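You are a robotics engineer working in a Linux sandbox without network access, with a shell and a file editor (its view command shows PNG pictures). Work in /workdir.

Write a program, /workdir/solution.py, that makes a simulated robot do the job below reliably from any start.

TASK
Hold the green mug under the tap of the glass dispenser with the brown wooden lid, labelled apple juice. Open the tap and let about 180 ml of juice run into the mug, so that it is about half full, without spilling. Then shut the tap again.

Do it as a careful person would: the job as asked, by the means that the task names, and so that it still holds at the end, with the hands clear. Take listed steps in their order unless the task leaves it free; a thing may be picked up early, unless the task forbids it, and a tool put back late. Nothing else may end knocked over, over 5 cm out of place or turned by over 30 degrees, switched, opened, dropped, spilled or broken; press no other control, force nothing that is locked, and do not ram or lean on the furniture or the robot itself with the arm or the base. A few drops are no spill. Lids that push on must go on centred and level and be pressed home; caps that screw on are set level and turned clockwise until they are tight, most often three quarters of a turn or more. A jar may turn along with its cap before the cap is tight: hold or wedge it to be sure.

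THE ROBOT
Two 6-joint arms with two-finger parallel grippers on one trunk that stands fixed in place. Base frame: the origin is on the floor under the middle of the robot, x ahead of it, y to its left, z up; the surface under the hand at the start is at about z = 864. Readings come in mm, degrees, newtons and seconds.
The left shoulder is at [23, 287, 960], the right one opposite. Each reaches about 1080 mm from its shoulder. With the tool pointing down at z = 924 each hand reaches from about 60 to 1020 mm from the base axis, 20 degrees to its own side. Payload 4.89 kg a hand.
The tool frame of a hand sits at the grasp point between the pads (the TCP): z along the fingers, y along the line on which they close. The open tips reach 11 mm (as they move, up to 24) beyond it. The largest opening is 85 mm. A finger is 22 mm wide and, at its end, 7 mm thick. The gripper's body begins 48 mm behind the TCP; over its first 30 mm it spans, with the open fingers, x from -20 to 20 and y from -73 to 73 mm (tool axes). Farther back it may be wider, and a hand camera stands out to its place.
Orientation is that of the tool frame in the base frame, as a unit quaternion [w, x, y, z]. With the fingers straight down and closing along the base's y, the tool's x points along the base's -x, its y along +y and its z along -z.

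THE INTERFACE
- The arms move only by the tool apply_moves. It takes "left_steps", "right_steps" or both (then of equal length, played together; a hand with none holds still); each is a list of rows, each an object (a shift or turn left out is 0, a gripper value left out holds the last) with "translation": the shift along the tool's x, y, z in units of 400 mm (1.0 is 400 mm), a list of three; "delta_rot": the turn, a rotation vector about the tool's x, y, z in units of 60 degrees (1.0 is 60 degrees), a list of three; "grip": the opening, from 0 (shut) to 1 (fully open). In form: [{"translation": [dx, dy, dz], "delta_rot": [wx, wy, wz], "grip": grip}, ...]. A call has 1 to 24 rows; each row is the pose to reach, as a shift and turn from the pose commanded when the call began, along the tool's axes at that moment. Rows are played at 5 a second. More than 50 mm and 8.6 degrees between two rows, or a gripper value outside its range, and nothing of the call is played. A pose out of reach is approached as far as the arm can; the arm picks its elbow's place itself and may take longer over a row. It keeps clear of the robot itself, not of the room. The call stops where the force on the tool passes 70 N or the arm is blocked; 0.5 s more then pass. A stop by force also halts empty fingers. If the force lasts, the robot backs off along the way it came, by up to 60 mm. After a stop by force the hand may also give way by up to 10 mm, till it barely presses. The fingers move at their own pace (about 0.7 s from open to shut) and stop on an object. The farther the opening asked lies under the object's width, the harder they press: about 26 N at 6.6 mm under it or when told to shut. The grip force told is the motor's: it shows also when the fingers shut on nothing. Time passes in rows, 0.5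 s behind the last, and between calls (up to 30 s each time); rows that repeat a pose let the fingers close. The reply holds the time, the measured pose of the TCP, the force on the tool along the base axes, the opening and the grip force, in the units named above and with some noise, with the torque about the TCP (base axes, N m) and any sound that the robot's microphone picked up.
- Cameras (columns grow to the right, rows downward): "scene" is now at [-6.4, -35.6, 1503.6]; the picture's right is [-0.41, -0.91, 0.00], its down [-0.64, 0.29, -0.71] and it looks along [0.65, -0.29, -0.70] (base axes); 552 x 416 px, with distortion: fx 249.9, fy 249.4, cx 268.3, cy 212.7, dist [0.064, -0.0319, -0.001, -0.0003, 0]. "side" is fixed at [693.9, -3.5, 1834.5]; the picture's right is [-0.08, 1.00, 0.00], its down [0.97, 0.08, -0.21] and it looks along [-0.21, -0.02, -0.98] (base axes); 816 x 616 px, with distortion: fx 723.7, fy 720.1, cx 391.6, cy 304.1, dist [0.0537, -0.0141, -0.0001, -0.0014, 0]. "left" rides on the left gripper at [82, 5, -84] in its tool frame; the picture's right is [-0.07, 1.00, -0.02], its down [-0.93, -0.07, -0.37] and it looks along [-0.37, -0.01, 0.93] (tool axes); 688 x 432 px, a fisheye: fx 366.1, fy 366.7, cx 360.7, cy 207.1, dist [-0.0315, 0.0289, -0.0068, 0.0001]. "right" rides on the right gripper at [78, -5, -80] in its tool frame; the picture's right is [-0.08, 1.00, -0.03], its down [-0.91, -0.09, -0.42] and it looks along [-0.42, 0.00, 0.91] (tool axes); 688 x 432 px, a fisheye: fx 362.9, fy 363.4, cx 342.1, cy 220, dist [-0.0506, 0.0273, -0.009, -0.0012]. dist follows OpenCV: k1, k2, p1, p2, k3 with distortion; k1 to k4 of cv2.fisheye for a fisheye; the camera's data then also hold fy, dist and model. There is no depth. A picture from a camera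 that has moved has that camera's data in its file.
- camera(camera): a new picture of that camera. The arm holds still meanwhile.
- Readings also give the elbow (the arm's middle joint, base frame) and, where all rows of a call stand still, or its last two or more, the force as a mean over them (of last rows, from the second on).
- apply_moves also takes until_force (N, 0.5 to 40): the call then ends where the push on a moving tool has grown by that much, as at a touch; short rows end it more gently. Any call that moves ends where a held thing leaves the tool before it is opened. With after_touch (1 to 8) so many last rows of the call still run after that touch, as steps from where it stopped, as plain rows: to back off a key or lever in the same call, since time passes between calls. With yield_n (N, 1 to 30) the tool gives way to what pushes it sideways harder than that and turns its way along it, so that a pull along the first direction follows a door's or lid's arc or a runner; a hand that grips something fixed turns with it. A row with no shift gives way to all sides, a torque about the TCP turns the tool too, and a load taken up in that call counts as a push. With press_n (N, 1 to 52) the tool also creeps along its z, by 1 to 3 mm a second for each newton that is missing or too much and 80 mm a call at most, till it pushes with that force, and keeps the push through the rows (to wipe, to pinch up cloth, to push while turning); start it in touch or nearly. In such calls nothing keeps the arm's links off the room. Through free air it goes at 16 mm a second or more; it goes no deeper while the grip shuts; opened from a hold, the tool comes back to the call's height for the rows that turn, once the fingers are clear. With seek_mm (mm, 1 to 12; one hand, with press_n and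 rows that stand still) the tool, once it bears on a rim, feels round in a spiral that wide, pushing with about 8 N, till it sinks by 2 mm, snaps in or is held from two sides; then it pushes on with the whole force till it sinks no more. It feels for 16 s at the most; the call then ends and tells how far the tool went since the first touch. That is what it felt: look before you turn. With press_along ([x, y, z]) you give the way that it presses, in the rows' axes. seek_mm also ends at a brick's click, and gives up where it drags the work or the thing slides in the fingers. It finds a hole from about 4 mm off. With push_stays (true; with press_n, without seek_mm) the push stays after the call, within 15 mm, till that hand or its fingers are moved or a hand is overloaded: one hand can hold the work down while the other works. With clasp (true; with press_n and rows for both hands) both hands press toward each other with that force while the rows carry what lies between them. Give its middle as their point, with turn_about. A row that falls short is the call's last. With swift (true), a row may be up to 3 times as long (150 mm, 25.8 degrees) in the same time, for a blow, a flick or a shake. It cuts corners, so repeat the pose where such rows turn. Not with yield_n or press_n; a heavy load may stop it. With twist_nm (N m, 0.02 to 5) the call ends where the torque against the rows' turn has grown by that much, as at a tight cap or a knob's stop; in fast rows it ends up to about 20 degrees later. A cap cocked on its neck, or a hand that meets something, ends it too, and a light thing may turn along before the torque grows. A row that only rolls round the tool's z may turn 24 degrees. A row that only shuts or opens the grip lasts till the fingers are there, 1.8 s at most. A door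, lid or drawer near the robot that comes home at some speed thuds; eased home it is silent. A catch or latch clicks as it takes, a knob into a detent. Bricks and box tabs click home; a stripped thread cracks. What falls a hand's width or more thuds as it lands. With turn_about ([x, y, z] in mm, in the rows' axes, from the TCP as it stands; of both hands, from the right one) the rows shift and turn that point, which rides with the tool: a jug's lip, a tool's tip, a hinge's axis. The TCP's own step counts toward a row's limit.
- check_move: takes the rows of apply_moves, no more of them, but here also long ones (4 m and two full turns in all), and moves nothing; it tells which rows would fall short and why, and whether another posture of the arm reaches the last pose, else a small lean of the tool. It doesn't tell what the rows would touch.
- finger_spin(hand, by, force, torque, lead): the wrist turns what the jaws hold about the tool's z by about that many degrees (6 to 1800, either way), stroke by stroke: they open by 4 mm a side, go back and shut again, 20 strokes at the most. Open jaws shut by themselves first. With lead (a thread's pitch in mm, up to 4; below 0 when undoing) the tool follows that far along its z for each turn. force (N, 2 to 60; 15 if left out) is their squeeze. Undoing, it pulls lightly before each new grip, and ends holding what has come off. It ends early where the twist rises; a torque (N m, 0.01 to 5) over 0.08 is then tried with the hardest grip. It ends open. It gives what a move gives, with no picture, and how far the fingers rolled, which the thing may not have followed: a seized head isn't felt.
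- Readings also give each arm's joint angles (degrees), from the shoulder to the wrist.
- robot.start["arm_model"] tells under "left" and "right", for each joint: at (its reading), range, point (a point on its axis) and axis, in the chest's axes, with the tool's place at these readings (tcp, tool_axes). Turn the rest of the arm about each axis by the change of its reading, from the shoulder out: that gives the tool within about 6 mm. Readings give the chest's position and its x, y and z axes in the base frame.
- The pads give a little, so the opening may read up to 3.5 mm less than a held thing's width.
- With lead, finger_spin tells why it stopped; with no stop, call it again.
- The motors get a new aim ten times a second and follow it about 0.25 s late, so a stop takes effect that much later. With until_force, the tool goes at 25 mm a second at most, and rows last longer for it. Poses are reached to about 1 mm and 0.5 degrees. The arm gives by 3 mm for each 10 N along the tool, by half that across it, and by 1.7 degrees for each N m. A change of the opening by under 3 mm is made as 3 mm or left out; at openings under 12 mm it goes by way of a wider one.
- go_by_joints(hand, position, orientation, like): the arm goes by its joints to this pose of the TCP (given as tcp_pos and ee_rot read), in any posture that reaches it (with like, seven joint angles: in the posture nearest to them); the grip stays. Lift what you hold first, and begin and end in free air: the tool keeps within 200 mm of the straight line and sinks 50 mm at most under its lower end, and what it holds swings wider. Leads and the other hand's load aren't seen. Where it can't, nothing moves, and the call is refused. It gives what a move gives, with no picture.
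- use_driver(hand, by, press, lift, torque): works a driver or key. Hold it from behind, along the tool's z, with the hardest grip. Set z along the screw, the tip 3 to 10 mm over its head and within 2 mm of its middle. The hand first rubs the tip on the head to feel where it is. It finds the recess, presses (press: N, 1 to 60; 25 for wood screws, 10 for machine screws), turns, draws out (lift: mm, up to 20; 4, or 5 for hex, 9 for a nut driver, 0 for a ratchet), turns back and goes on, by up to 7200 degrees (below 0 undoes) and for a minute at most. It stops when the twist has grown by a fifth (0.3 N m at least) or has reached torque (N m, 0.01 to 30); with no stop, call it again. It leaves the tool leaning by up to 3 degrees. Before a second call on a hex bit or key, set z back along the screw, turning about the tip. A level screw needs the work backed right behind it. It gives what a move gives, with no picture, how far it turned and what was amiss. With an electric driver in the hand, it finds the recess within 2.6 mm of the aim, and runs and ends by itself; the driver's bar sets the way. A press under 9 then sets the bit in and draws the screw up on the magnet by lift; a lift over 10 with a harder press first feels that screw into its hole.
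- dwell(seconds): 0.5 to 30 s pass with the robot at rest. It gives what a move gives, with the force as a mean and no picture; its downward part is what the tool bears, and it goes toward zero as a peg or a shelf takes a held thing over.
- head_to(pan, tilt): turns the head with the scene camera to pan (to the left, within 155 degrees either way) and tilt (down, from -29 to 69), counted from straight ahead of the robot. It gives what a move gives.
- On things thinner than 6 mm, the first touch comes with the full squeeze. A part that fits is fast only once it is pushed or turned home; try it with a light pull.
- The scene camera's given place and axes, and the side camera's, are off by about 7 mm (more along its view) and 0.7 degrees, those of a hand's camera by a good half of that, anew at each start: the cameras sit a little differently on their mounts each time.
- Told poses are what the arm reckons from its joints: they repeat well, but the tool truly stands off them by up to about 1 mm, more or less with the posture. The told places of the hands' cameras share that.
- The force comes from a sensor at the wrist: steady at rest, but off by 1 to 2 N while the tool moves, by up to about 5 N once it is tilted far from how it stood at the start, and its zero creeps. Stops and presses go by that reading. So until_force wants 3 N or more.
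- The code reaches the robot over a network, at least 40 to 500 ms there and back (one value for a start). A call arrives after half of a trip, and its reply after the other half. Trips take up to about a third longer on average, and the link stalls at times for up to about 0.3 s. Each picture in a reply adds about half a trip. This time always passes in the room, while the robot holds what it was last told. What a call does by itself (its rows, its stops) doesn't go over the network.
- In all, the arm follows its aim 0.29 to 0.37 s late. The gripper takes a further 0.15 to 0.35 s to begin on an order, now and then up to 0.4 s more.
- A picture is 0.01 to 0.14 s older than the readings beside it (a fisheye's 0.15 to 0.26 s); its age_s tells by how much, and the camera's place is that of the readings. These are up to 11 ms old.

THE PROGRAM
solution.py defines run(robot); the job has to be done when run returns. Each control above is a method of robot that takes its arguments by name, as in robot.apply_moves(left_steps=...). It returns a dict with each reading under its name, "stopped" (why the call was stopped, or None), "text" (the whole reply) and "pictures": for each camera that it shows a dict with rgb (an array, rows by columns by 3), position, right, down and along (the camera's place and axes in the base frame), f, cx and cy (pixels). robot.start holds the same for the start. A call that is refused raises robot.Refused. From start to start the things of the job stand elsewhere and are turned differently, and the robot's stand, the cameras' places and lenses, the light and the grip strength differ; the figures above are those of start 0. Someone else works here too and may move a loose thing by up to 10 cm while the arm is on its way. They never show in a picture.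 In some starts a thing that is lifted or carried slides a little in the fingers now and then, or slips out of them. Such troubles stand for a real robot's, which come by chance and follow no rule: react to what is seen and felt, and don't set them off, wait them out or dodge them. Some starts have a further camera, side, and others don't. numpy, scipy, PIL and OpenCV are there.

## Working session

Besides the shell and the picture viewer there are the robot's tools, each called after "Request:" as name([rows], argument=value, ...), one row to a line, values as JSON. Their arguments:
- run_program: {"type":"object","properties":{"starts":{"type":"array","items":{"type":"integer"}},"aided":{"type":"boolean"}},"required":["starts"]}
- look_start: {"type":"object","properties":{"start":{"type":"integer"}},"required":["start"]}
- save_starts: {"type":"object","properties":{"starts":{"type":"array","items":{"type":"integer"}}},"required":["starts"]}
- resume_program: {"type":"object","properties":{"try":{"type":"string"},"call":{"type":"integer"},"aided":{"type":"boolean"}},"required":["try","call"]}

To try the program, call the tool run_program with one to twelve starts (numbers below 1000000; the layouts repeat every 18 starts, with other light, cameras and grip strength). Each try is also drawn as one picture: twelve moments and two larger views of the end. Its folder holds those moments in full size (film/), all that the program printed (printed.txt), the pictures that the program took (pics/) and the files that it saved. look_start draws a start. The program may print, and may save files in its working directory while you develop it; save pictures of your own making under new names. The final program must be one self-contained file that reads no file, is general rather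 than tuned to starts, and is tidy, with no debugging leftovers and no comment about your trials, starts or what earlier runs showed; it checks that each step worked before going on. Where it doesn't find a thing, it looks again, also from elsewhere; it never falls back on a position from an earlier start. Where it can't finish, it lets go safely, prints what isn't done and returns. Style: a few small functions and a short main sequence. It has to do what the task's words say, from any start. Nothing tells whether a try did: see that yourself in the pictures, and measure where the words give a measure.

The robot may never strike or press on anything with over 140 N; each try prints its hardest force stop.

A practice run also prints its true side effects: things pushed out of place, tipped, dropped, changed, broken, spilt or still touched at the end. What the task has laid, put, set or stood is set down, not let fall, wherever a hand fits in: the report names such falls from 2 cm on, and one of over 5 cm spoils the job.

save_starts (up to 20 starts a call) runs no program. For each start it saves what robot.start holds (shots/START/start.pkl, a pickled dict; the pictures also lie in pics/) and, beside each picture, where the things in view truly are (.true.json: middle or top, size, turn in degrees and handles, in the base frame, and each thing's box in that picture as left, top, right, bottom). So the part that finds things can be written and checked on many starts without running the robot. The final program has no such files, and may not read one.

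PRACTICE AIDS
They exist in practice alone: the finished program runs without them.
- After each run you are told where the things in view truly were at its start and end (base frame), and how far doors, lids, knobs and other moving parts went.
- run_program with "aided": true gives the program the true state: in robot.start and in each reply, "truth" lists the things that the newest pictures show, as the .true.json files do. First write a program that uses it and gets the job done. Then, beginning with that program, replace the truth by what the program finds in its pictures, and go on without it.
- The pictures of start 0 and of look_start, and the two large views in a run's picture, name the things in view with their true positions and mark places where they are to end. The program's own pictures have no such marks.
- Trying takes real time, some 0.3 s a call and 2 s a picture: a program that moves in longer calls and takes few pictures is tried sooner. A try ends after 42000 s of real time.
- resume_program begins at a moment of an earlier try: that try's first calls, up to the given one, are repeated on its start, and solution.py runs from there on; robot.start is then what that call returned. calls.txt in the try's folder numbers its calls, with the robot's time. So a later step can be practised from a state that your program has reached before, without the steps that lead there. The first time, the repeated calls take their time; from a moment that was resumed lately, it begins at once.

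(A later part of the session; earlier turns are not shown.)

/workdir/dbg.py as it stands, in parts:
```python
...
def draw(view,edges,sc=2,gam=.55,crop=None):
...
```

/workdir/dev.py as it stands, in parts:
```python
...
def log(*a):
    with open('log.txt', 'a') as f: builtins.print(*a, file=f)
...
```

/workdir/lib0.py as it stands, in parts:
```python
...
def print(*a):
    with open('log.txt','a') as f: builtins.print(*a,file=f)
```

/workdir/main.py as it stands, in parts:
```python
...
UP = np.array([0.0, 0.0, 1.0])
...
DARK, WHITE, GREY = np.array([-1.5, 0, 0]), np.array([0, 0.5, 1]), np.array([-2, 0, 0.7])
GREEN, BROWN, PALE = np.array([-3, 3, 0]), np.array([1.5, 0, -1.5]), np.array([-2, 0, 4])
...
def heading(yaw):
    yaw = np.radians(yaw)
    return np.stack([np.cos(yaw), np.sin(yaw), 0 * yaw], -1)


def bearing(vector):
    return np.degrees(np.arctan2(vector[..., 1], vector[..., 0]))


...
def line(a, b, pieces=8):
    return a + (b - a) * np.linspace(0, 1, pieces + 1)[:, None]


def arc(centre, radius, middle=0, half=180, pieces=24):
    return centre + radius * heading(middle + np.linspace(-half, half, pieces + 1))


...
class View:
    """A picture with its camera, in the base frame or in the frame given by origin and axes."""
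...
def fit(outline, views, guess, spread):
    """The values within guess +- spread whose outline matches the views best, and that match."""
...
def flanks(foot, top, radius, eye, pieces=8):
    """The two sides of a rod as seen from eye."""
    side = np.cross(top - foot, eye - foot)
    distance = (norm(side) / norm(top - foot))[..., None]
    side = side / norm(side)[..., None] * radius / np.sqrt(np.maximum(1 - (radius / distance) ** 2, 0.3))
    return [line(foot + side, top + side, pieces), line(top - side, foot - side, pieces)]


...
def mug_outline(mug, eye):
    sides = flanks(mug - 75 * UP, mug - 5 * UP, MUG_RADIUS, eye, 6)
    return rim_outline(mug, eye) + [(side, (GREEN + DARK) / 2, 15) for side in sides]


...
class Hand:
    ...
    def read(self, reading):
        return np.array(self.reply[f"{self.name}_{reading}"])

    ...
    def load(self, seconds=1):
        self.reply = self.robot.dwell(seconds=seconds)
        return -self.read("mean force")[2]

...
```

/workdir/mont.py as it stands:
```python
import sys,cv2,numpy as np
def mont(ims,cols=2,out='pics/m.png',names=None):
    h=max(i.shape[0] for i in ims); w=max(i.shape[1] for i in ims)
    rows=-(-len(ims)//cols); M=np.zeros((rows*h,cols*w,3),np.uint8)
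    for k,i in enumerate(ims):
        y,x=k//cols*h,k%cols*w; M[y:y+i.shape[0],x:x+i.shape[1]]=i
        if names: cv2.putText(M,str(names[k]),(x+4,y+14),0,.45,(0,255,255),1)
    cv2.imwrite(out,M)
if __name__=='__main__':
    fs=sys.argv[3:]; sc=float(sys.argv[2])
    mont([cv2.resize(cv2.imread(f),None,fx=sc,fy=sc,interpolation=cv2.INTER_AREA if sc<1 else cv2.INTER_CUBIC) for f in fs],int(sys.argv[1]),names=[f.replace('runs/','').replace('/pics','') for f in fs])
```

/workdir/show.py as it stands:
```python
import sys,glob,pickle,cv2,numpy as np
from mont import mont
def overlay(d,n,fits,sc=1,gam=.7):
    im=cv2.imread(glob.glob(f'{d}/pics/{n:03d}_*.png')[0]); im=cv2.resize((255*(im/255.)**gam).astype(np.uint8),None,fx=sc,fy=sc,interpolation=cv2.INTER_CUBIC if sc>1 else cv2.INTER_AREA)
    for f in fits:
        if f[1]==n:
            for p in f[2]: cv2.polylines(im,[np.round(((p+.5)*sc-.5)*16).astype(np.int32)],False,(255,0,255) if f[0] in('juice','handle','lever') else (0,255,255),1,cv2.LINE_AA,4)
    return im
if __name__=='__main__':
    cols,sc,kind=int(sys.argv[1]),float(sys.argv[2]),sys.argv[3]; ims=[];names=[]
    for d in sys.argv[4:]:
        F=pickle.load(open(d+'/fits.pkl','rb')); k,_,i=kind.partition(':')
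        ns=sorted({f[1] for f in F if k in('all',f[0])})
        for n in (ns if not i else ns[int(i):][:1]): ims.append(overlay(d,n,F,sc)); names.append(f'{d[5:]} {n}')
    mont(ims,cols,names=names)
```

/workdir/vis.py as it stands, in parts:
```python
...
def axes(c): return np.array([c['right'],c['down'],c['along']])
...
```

```bash
cd /workdir && cat runs/010*/log.txt | cut -c1-200
```

```text
1 1.4 L 3  [380.2, 175.8, 1320.2] F [0.0, -0.7, 0.9] w 85.2 0.0  
2 3.1 L 5  [379.7, 319.3, 1320.1] F [-1.4, -0.7, -1.0] w 85.2 0.1  
3 4.7 R 4  [379.5, -296.4, 1320.0] F [0.9, 0.4, -0.3] w 85.2 0.0  
4 6.5 R 5  [380.3, -319.8, 1319.8] F [0.4, 0.4, 0.3] w 85.2 0.0  
6 camera scene
   TRUE mug [614.9 -42.7 955. ] -120.0 0
  fit0 mug [614.3 -51.4 959.9] 0.72 
  fit1 mug [1101.9  504.9  940.7] 0.45 
  fit2 dispenser [ 841.8 -130.7 1051.1  -36.7] 0.66 
  stance ((-1, 60, 43, 18), (1, 10, 60))
7 14.2 L 12  [605.3, 8.1, 1155.2] F [-1.6, -0.6, -1.7] w 85.2 0.0  
8 15.4 dwell [-1.45, -0.19, -1.58] [1.13, 0.56, 0.0]
9 camera left
   TRUE mug [614.9 -42.7 955. ] -120.0 0
   TRUE tap [ 841.7 -118.6 1049.   -35.3] 0.0
  fit3 finger [-3.  -2.3  4.1] 0.68 
  fit4 stand [ 839.8 -115.  1053.1  -32.9] 0.61 
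10 17.7 L 4  [714.6, -42.6, 1157.4] F [-1.5, 0.4, -1.7] w 85.2 0.1  
11 18.9 dwell [-1.1, 0.17, -1.61] [0.13, -0.23, -0.31]
12 camera left
   TRUE mug [614.9 -42.7 955. ] -120.0 0
   TRUE tap [ 841.7 -118.6 1049.   -35.3] 0.0
  fit5 finger [-2.8 -2.4  4.2] 0.72 [0.67, 0.77]
  fit6 stand [ 838.8 -121.7 1052.2  -37.4] 0.59 [0.56, 0.61]
13 23.5 L 15  [380.8, 321.1, 1318.3] F [-1.0, -0.8, -1.3] w 85.2 0.1  
  stance ((-1, 60, 43, 18), (1, 10, 60))
14 26.6 R 11  [570.4, -77.4, 1118.1] F [0.7, 0.2, -0.2] w 85.2 0.0  
15 27.7 dwell [-0.9, -0.73, -1.03] [1.04, 0.03, -0.54]
16 camera right
   TRUE mug [614.9 -42.7 955. ] -120.0 0
   TRUE tap [ 841.7 -118.6 1049.   -35.3] 0.0
  fit7 finger [13.9 -7.  -7.8] 0.62 
  fit8 mug [609.1 -52.5 960.1] 0.71 
  fit9 mug [ 857.6 -249.4  956.3] 0.41 
  fit10 handle [-119.2] 0.45 
  grasp yaw 46
17 30.3 R 4  [567.6, -93.7, 1055.2] F [1.3, 0.1, 0.5] w 85.2 0.0  
18 31.7 R 3  [567.8, -93.8, 994.8] F [0.6, 0.5, 0.3] w 85.2 0.0  
19 32.9 dwell [-1.19, -0.14, -0.81] [0.56, 0.66, 0.31]
20 camera right
   TRUE mug [614.9 -42.7 955. ] -120.0 0
   TRUE tap [ 841.7 -118.6 1049.   -35.3] 0.0
  fit11 finger [ 5.1 -1.5  3.5] 0.66 [0.6, 0.73]
  fit12 mug [611.  -51.3 958.2] 0.56 [0.7, 0.42]
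21 37.5 R 9 5 [611.8, -51.5, 938.2] F [0.6, 0.2, 0.7] w 85.2 0.0  
22 39.1 dwell [-1.2, -0.15, -0.76] [0.62, 0.23, 0.52]
23 41.3 R 2  [611.6, -51.4, 938.4] F [1.0, 0.8, 0.9] w 81.2 25.4  
24 42.9 R 3  [611.7, -51.2, 952.8] F [1.2, 0.8, -2.0] w 81.2 25.4  
25 44.6 dwell [-1.22, -0.11, -0.8] [1.18, 0.64, -2.36]
26 50.1 R 8 6 [726.7, -55.0, 953.8] F [0.6, -0.2, -1.8] w 81.2 25.5  
27 51.7 dwell [-1.1, -0.66, -0.53] [0.45, -0.09, -1.79]
28 53.4 dwell [-1.1, -0.64, -0.52] [0.46, -0.07, -1.77]
29 54.8 R 2  [726.7, -55.0, 953.8] F [0.4, 0.4, -0.6] w 85.2 0.0  
30 57.0 R 7  [672.4, -78.2, 1007.8] F [1.3, 0.8, -0.6] w 85.2 0.0  
31 58.4 R 3  [645.3, -89.8, 1074.4] F [1.9, 0.6, -0.7] w 85.2 0.1  
32 61.8 R 13  [378.5, -321.1, 1317.6] F [0.6, 0.2, -1.4] w 85.2 0.0  
33 65.2 R 13  [680.6, -78.8, 1132.3] F [0.3, 0.5, -0.1] w 85.2 0.1  
34 66.4 dwell [-1.8, -0.74, -1.47] [0.24, 0.29, -0.42]
35 camera right
   TRUE mug [731.8 -51.9 955. ] -143.0 0
   TRUE tap [ 841.7 -118.6 1049.   -35.3] 0.0
  fit13 finger [ 4.8 -1.4  3.1] 0.69 [0.58, 0.73, 0.77]
  fit14 mug [733.1 -52.1 956.3] 0.70 
  fit15 handle [-144.5] 0.58 
  grasp yaw 0
36 69.3 R 5  [674.3, -52.7, 1051.4] F [0.4, 0.0, -1.0] w 85.2 0.0  
37 70.9 R 4  [674.2, -52.3, 991.3] F [1.1, -0.1, -0.5] w 85.2 0.1  
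38 72.1 dwell [-1.33, -0.42, -1.39] [1.27, -0.18, -0.53]
39 camera right
   TRUE mug [731.8 -51.9 955. ] -143.0 0
   TRUE tap [ 841.7 -118.6 1049.   -35.3] 0.0
  fit16 finger [ 4.7 -1.3  2.5] 0.74 [0.74, 0.77, 0.72]
  fit17 mug [732.5 -52.5 957.7] 0.57 [0.69, 0.45]
40 76.7 R 8 5 [732.2, -52.2, 937.8] F [1.2, 0.4, -1.1] w 85.2 0.1  
41 78.3 dwell [-1.32, -0.47, -1.44] [1.21, 0.41, -1.35]
42 80.8 R 2  [732.1, -52.2, 938.0] F [-0.2, -0.4, -1.3] w 81.2 25.8  
43 82.2 R 3  [732.5, -52.4, 952.6] F [1.4, -0.6, -3.5] w 81.2 25.7  
44 84.0 dwell [-1.29, -0.5, -1.5] [1.26, -0.63, -3.57]
45 85.6 dwell [-1.34, -0.48, -1.5] [1.27, -0.62, -3.59]
46 87.0 R 2  [732.4, -52.4, 952.7] F [1.2, 0.0, -1.8] w 85.2 0.1  
47 89.2 R 7  [674.2, -52.9, 1007.5] F [1.7, -0.4, -1.3] w 85.2 0.1  
48 90.6 R 3  [644.7, -52.6, 1074.2] F [1.0, -0.6, -0.8] w 85.2 0.0  
49 94.0 R 13  [379.8, -317.2, 1321.2] F [1.5, 0.2, -0.6] w 85.2 0.1  
50 97.4 R 13  [683.5, -61.3, 1130.7] F [0.4, 0.1, -0.4] w 85.2 0.1  
51 98.5 dwell [-0.64, -0.45, -1.6] [0.18, -0.15, 0.29]
52 camera right
   TRUE mug [740.2 -52.5 955. ] -140.0 0
   TRUE tap [ 841.7 -118.6 1049.   -35.3] 0.0
  fit18 finger [ 4.7 -1.3  2.9] 0.76 [0.77, 0.72, 0.8]
  fit19 mug [742.1 -52.2 956.3] 0.71 
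  fit20 handle [-139.4] 0.54 
  grasp yaw 1
53 101.2 R 4  [683.4, -53.2, 1051.8] F [1.6, -0.7, -1.4] w 85.2 0.1  
54 102.6 R 3  [683.2, -53.3, 991.0] F [1.4, -0.2, -0.1] w 85.2 0.2  
55 103.8 dwell [-1.23, -0.64, -1.3] [1.15, -0.12, 0.06]
56 camera right
   TRUE mug [740.2 -52.5 955. ] -140.0 0
   TRUE tap [ 841.7 -118.6 1049.   -35.3] 0.0
  fit21 finger [ 4.7 -1.3  2.8] 0.74 [0.71, 0.8, 0.71]
  fit22 mug [741.6 -52.3 957.5] 0.57 [0.7, 0.45]
57 108.3 R 8 5 [742.0, -52.8, 937.7] F [0.9, -0.8, -1.4] w 85.2 0.1  
58 110.0 dwell [-1.21, -0.63, -1.11] [0.8, -0.72, -1.31]
59 112.2 R 2  [741.9, -52.8, 938.0] F [0.9, -0.3, -1.5] w 81.2 24.9  
60 113.6 R 3  [741.8, -53.2, 952.2] F [1.4, 0.2, -3.3] w 81.2 25.1  
61 115.3 dwell [-1.21, -0.64, -1.11] [1.23, -0.03, -3.05]
62 117.0 dwell [-1.25, -0.66, -1.14] [1.17, -0.02, -3.09]
63 118.5 R 2  [741.9, -53.0, 953.0] F [0.8, -0.4, -2.2] w 85.2 0.2  
64 120.7 R 7  [683.6, -52.9, 1007.0] F [1.7, -0.2, -0.7] w 85.2 0.0  
65 122.1 R 3  [653.7, -52.7, 1074.2] F [1.2, -0.5, -1.3] w 85.2 0.2  
66 125.5 R 13  [378.4, -318.1, 1320.9] F [1.1, 0.8, -0.2] w 85.2 0.1  
67 128.9 R 13  [692.2, -61.7, 1131.1] F [0.3, 0.6, -0.6] w 85.2 0.1  
68 130.1 dwell [-1.55, -0.63, -1.9] [-0.19, 0.77, -0.3]
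69 camera right
   TRUE mug [743.2 -51.1 955. ] -126.0 0
   TRUE tap [ 841.7 -118.6 1049.   -35.3] 0.0
  fit23 finger [ 4.7 -1.4  2.9] 0.77 [0.8, 0.71, 0.8]
  fit24 mug [744.2 -51.5 956.3] 0.71 
  fit25 handle [-125.4] 0.83 
  grasp yaw 10
70 132.5 R 3  [686.9, -61.6, 1051.1] F [0.3, -0.3, -1.0] w 85.2 0.0  
71 133.9 R 3  [686.7, -61.5, 991.0] F [1.5, 1.0, -1.1] w 85.2 0.0  
72 135.1 dwell [-0.87, -0.28, -1.45] [1.69, 0.76, -1.35]
73 camera right
   TRUE mug [757.5   7.9 955. ] -127.0 0
   TRUE tap [ 841.7 -118.6 1049.   -35.3] 0.0
  fit26 finger [ 4.9 -1.5  2.8] 0.74 [0.72, 0.79, 0.71]
  fit27 mug [748.  -50.6 952.4] 0.38 [0.7, 0.07]
74 137.3 R 4  [698.1, -60.3, 1111.4] F [1.3, 0.2, -0.2] w 85.2 0.1  
75 138.4 dwell [-0.99, -0.27, -1.78] [1.37, 0.33, -0.62]
76 camera right
   TRUE mug [757.5   7.9 955. ] -127.0 0
   TRUE tap [ 841.7 -118.6 1049.   -35.3] 0.0
  fit28 finger [ 5.  -1.5  3. ] 0.77 [0.79, 0.71, 0.81]
  fit29 mug [759.2   8.  956.3] 0.71 
  fit30 handle [97.4] 0.62 
  grasp yaw 52
77 141.6 R 6  [724.1, -40.7, 1055.5] F [0.7, -4.6, 9.0] w 86.5 1.7  
78 143.2 R 4  [723.5, -37.9, 991.3] F [0.3, -0.1, 0.0] w 85.2 0.1  
79 144.4 dwell [-1.64, -0.47, -0.98] [0.48, 0.42, -0.25]
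80 camera right
   TRUE mug [757.5   7.9 955. ] -127.0 0
   TRUE tap [ 842.7 -109.1 1049.   -39.7] 0.0
  fit31 finger [ 5.1 -1.6  2.8] 0.72 [0.72, 0.81, 0.65]
  fit32 mug [758.8   7.9 957. ] 0.58 [0.7, 0.46]
81 146.1 R 8 5 [725.7, -36.0, 988.4] F [0.9, 0.7, -0.1] w 85.2 0.0 stopped in row 2 (right hand): the force on the tool changed by as much as was asked; the commanded pose now lies on the row's line, 
82 147.3 R 2  [725.6, -36.2, 988.6] F [0.8, 0.9, -0.1] w 85.2 0.0  
83 149.5 R 7  [689.5, -82.9, 1042.6] F [1.0, 0.1, -0.4] w 85.2 0.1  
84 150.9 R 3  [671.6, -106.3, 1109.9] F [0.4, 0.9, -0.8] w 85.2 0.1  
85 154.1 R 12  [380.5, -321.7, 1320.0] F [0.2, 0.1, -0.8] w 85.2 0.1  
86 158.8 L 15  [719.4, -40.0, 1158.3] F [-1.3, -0.9, -1.1] w 85.2 0.1  
87 159.9 dwell [-1.53, -0.94, -1.13] [0.18, 0.05, -0.89]
88 camera left
   TRUE mug [757.5   7.9 955. ] -127.0 0
   TRUE tap [ 843.3 -108.6 1049.   -40.1] 0.0
  fit33 finger [-2.7 -2.5  4.2] 0.68 [0.67, 0.77, 0.6]
  fit34 stand [ 840.6 -109.3 1052.4  -40.5] 0.59 
  fit35 rim [ 740.2  -31.6 1016.4] 0.14 
```

```bash
cd /workdir && python3 show.py 3 .9 finger runs/010_start0 && python3 - <<'EOF'
from show import *
d='runs/010_start0';F=pickle.load(open(d+'/fits.pkl','rb'))
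ns=[9,12,16,20,35,76]
mont([overlay(d,n,F,1.2) for n in ns],2,names=ns)
EOF
```

```text
Traceback (most recent call last):
  File "/workdir/show.py", line 14, in <module>
    for n in (ns if not i else ns[int(i):][:1]): ims.append(overlay(d,n,F,sc)); names.append(f'{d[5:]} {n}')
                                                            ~~~~~~~^^^^^^^^^^
  File "/workdir/show.py", line 4, in overlay
    im=cv2.imread(glob.glob(f'{d}/pics/{n:03d}_*.png')[0]); im=cv2.resize((255*(im/255.)**gam).astype(np.uint8),None,fx=sc,fy=sc,interpolation=cv2.INTER_CUBIC if sc>1 else cv2.INTER_AREA)
                  ~~~~~~~~~~~~~~~~~~~~~~~~~~~~~~~~~~~~^^^
IndexError: list index out of range
```

View /workdir/pics/m.png

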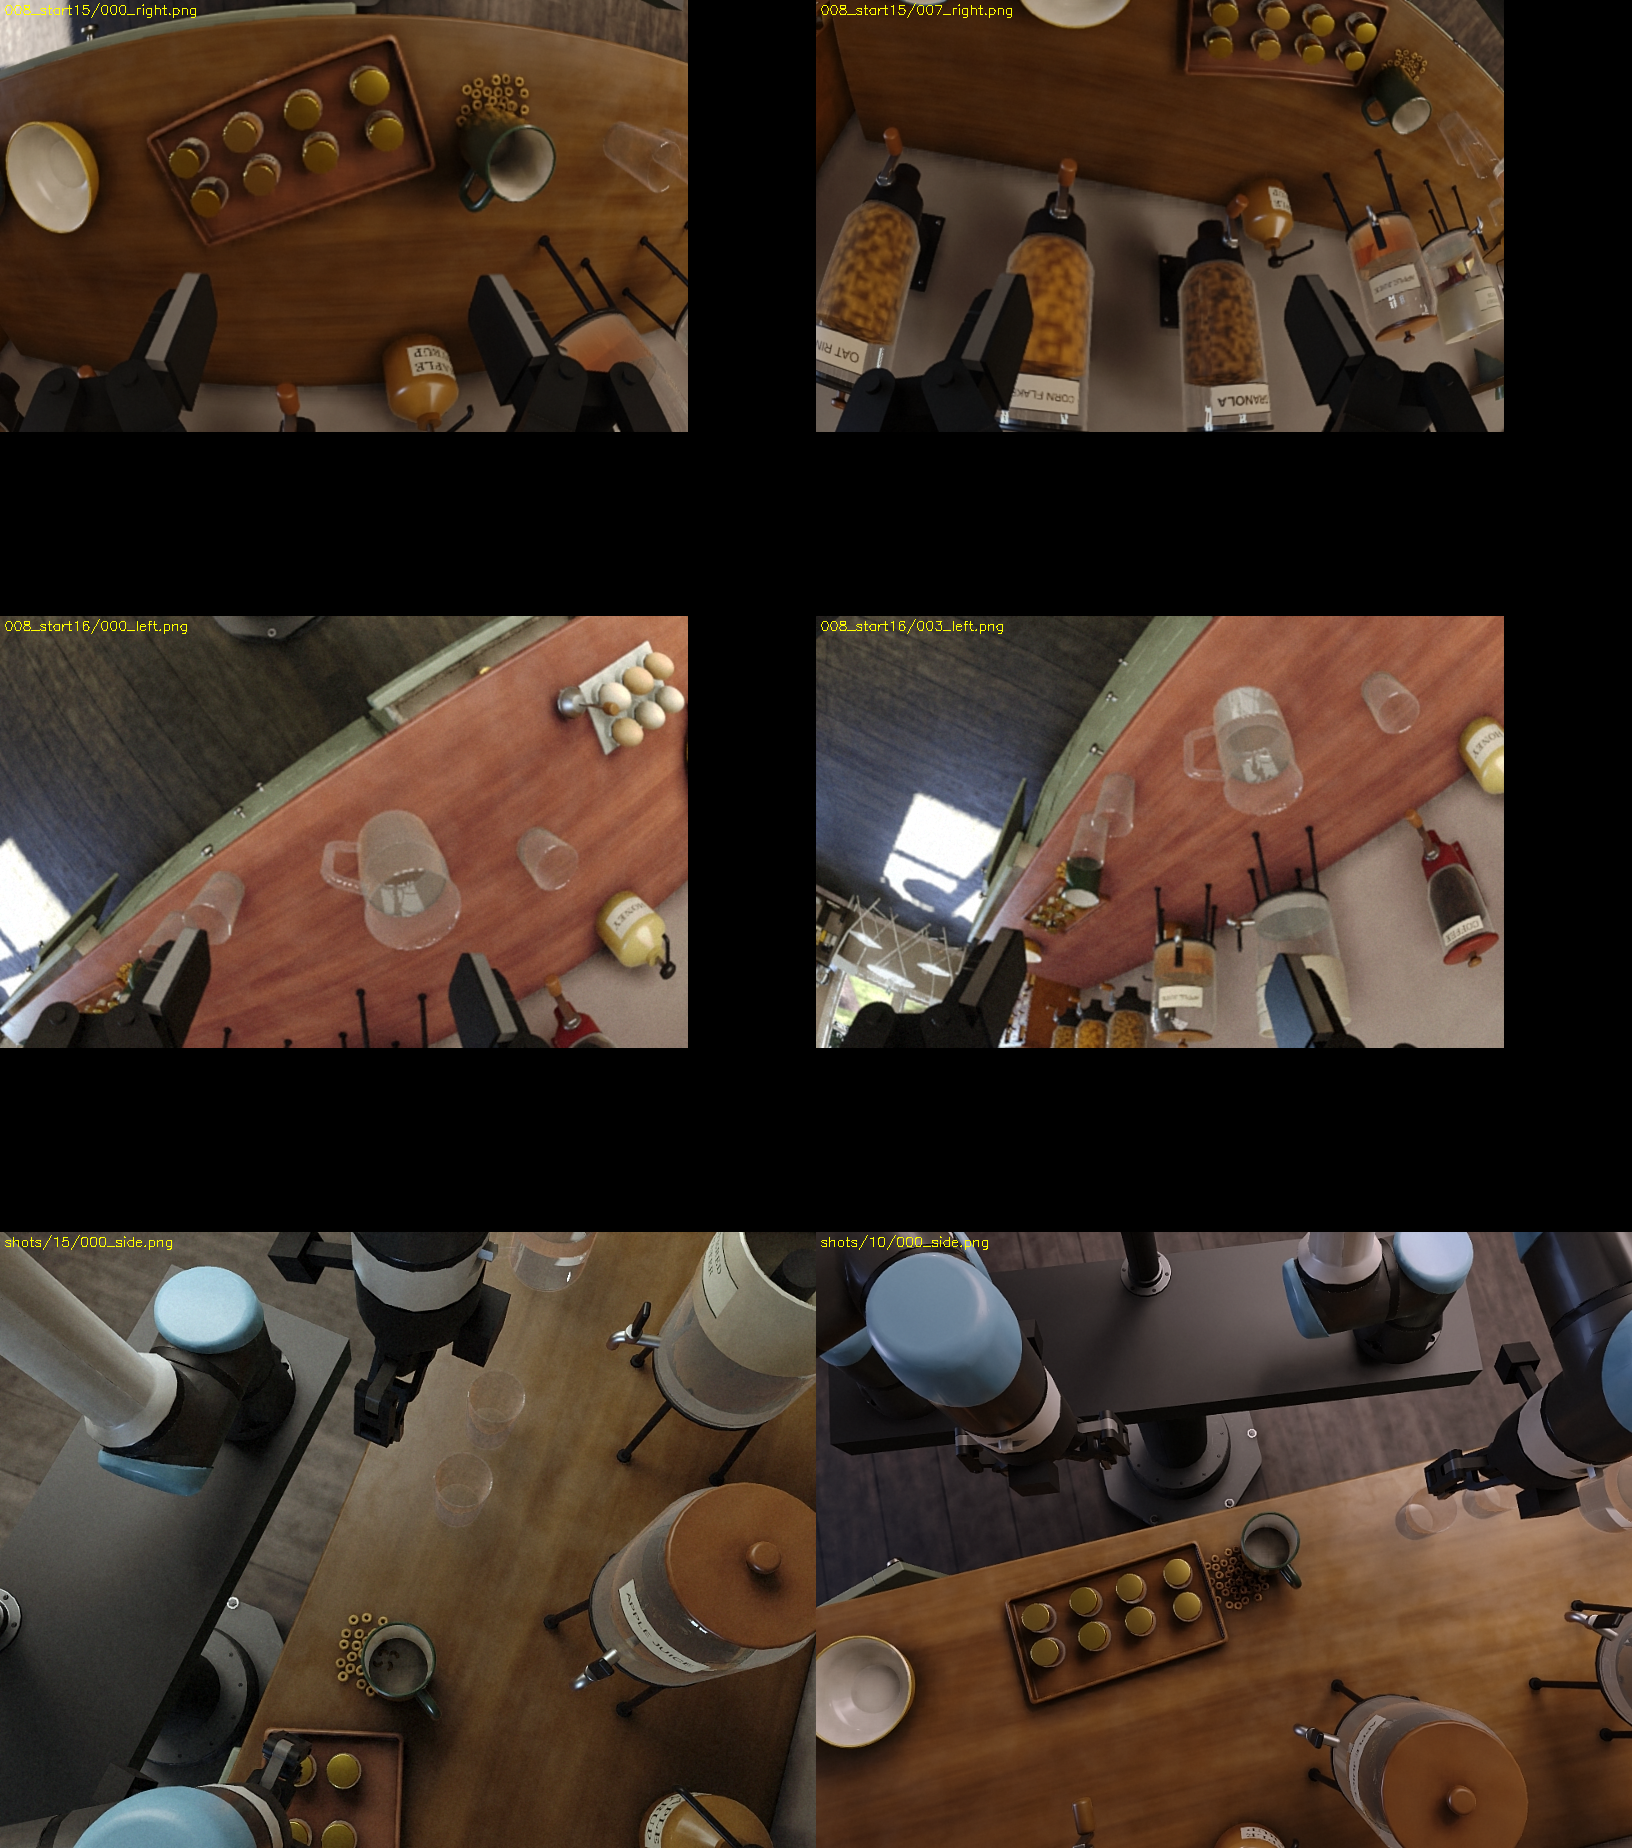

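```bash
cd /workdir && ls runs/010_start0/pics/*.png | xargs -n1 basename | tr '\n' ' '; python3 - <<'EOF'
s=open('show.py').read()
s=s.replace("im=cv2.imread(glob.glob(f'{d}/pics/{n:03d}_*.png')[0]);","im=cv2.imread(picfile(d,n));")
s=s.replace("def overlay","""def picfile(d,n):
    ns=[int(l.split()[0]) for l in open(d+'/log.txt') if ' camera ' in l]
    return [f for f in sorted(glob.glob(d+'/pics/*.png')) if '/000_' not in f][ns.index(n)]
def overlay""")
open('show.py','w').write(s)
from show import *
d='runs/010_start0';F=pickle.load(open(d+'/fits.pkl','rb'))
ns=[9,12,16,20,35,76]
mont([overlay(d,n,F,1.1) for n in ns],2,names=ns)
EOF
```

```text
000_left.png 000_right.png 000_scene.png 000_side.png 007_scene.png 011_left.png 014_left.png 019_right.png 024_right.png 044_right.png 049_right.png 066_right.png 071_right.png 088_right.png 092_right.png 096_right.png 100_right.png 110_left.png 
```

View /workdir/pics/m.png

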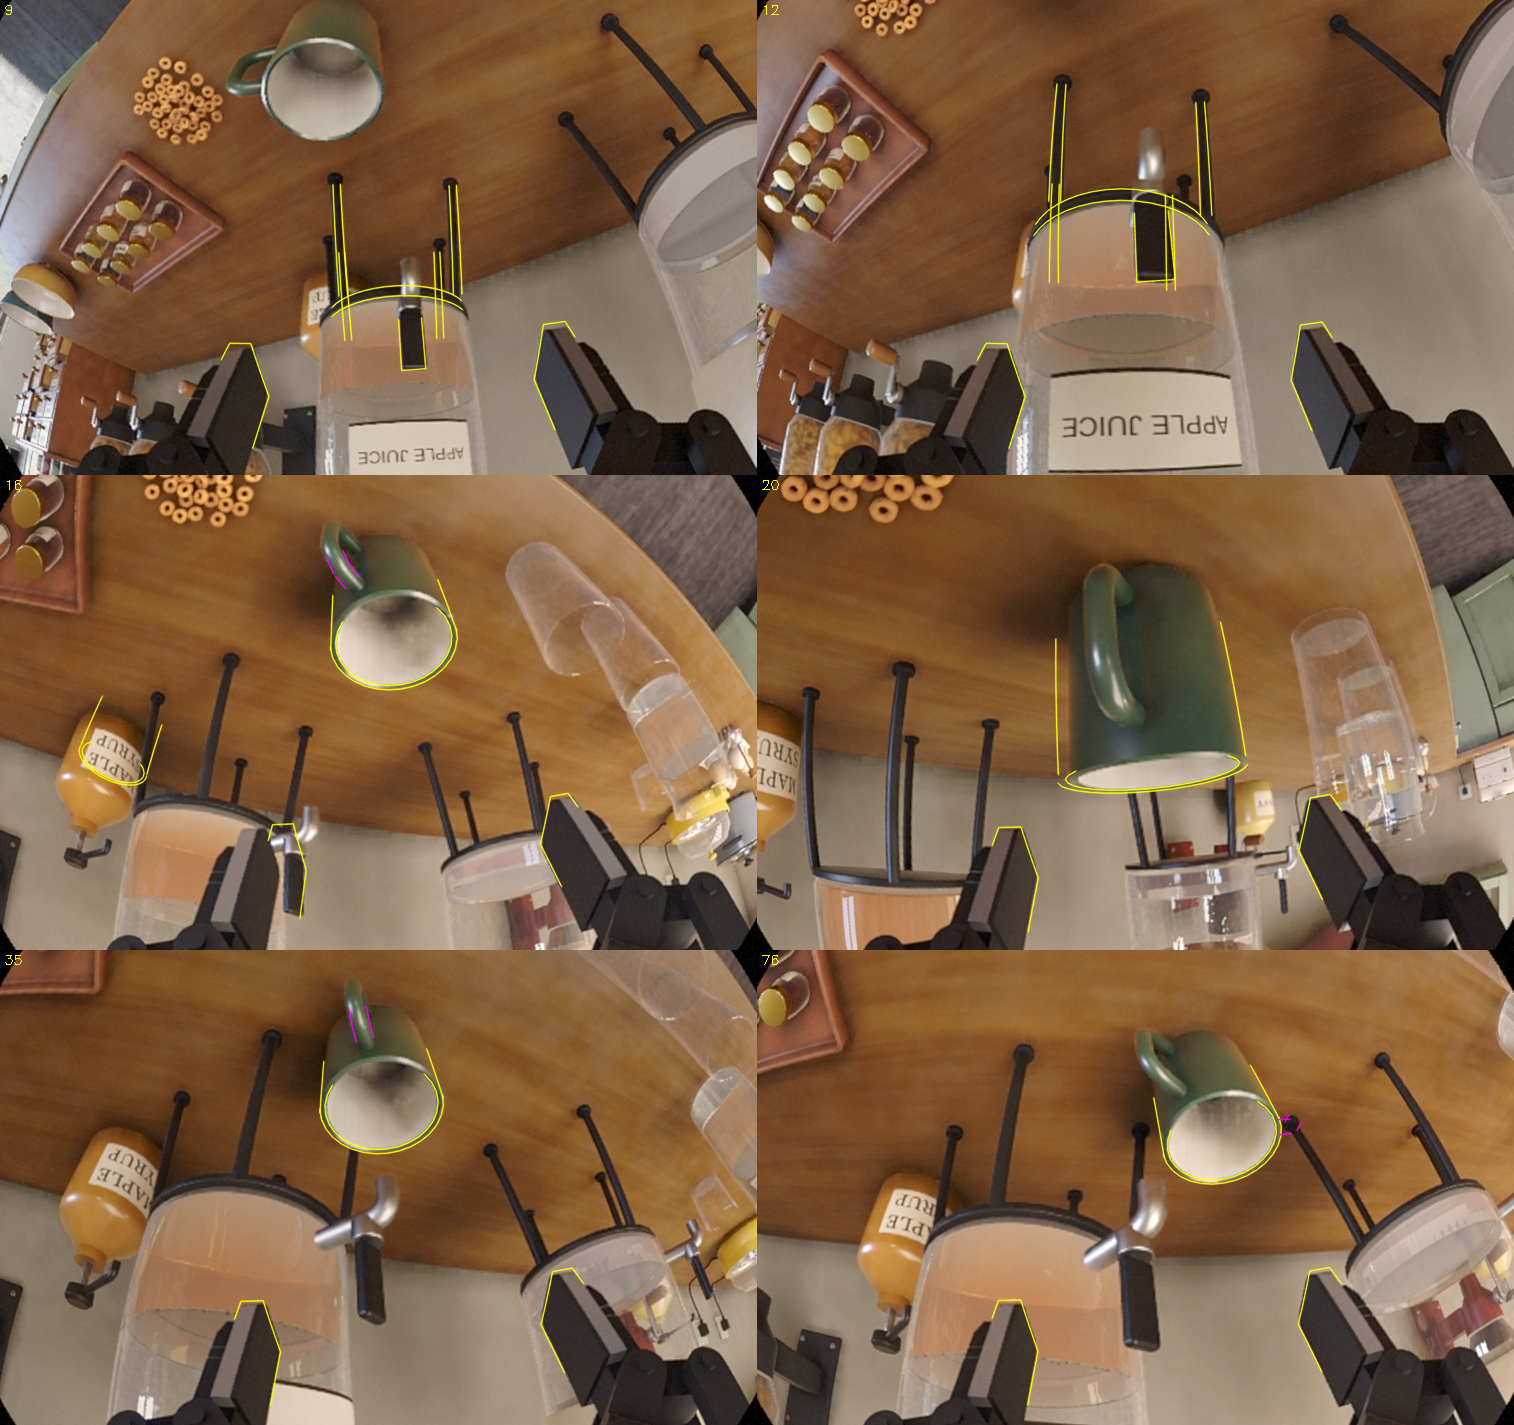

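```bash
cd /workdir && cat > t8.py <<'EOF'
from main import *; from dbg import *; from show import picfile; from vis import load
d='runs/010_start0';F=pickle.load(open(d+'/fits.pkl','rb'))
def V(n):
    v=View(load(picfile(d,n))); v.eye=[f for f in F if f[1]==n and f[0]!='finger'][0][5]; return v
D=np.array([841.7,-118.6,1049,-35.2])
def od(out,up,ar=0): return D[:3]-out*heading(D[3]+ar)+up*UP
views=[V(n) for n in (9,12,20,35,39,52,69,76)]
for a in (45,-45,135,-135):
    print(a,fit(lambda p,e:[(s,DARK,4) for s in flanks(od(p[...,:1],-175,p[...,2]),od(p[...,1:2],-45,p[...,2]),p[...,3:],e,8)],views,[89.5,74,a,4],[10,10,8,2]))
for vs in (views[:2],views[2:]):
  print('ring',fit(lambda p,e:[(arc(D[:3]+p[...,1:2]*UP,p[...,:1],bearing(e-D[:3]),60,16)[:,::-1],DARK,4),(arc(D[:3]+p[...,3:4]*UP,p[...,2:3],bearing(e-D[:3]),60,16),DARK,4)],vs,[71,-35,71,-45],10))
for v in views[:2]+views[3:4]+views[-1:]:
    def o(p,e):
        r,l=flanks(od(105,3)+0*p[...,:1]+p[...,2:]*v.axes[0],od(105,p[...,:1])+p[...,2:]*v.axes[0],p[...,1:2],e,16); return [(r,DARK,6),(l,DARK,6),(line(r[:,-1:],l[:,:1]),DARK,6)]
    print('lever',round(bearing(od(105,0)-v.eye)-D[3]),fit(o,[v],[45,7,0],[6,4,4]))
M={9:(614.9,-42.7,-120),20:(614.9,-42.7,-120),35:(731.8,-51.9,-143),76:(757.5,7.9,-127),69:(743.2,-51.1,-126),39:(731.8,-51.9,-143)}
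ims=[]
for n,(x,y,h) in M.items():
    v=V(n); m=fit(mug_outline,[v],[x,y,956],[3,3,1.5])[0][None,None]
    bow=[m+o*heading(h)-dn*UP for o,dn in ((46,16),(58,17),(66,27),(66,52),(57,65),(46,68))]
    ims.append(draw(v,[(s,) for a,b in zip(bow,bow[1:]) for s in flanks(a,b,5.5,v.eye,4)]+mug_outline(m,v.eye),2,crop=(420,460)))
mont(ims,3)
EOF
python3 t8.py
```

```text
45 (array([88.57, 72.24, 46.49,  4.23]), np.float64(0.7373753479730027))
-45 (array([ 88.05,  72.34, -44.8 ,   4.13]), np.float64(0.60718485817594))
135 (array([ 89.62,  74.06, 127.02,   4.19]), np.float64(0.5622753245935338))
-135 (array([  88.46,   83.11, -127.  ,    3.68]), np.float64(0.2081773646397317))
ring (array([ 72.38, -32.21,  78.5 , -36.5 ]), np.float64(0.5949692423585875))
ring (array([ 68.88, -35.48,  73.68, -42.75]), np.float64(0.5656488027145625))
lever 10 (array([45.96,  8.23, -1.11]), np.float64(0.948829252825031))
lever 12 (array([46.18,  8.31, -0.28]), np.float64(0.9540303635176393))
lever 59 (array([44.22,  6.53, -0.45]), np.float64(0.8348280158496628))
lever 46 (array([43.74,  7.46, -0.36]), np.float64(0.9071937001246171))
```

View /workdir/pics/m.png

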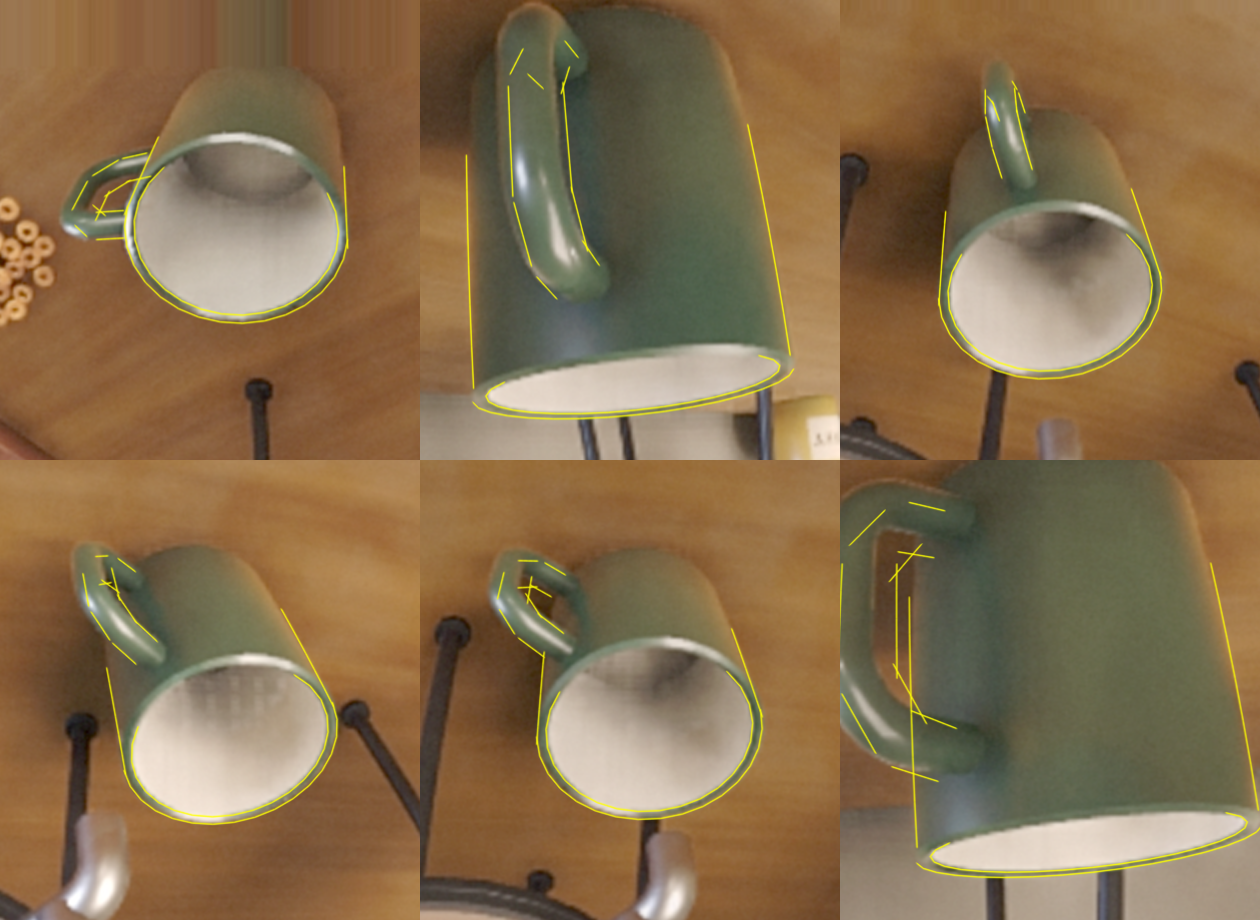

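```bash
cd /workdir && cat > t9.py <<'EOF'
exec(open('t8.py').read().split('for a in')[0])
for a in (122,-122):
    print(a,fit(lambda p,e:[(s,DARK,4) for s in flanks(od(p[...,:1],-175,p[...,1]),od(72.3,-45,p[...,1]),4.1,e,8)],views,[89.5,a],[10,18]))
M={9:(614.9,-42.7,-120),20:(614.9,-42.7,-120),76:(757.5,7.9,-127),69:(743.2,-51.1,-126),39:(731.8,-51.9,-143),56:(740.2,-52.5,-140)}
vs=[];info={}
for n,(x,y,h) in M.items():
    v=V(n); vs.append(v); info[tuple(v.eye)]=fit(mug_outline,[v],[x,y,956],[3,3,1.5])[0],h
def o(p,e):
    m,h=info[tuple(e)]; bow=[m+p[...,2*i:2*i+1]*heading(h)-p[...,2*i+1:2*i+2]*UP for i in range(6)]
    return [(s,GREEN,4) for a,b in zip(bow,bow[1:]) for s in flanks(a,b,p[...,12:],e,4)]
print(fit(o,vs,[46,16,59,18,69,29,69,62,62,73,46,73,5],[.1,4,.1,4,4,.1,4,.1,.1,4,.1,4,1.5]))
EOF
python3 t9.py
```

```text
122 (array([ 85.45, 119.35]), np.float64(0.617429708844678))
-122 (array([  81.72, -123.46]), np.float64(0.30617944582809725))
(array([46.09, 18.27, 59.03, 17.18, 72.42, 28.97, 70.09, 62.  , 62.  , 69.26, 45.96, 72.93,  4.94]), np.float64(0.5675635764198026))
```

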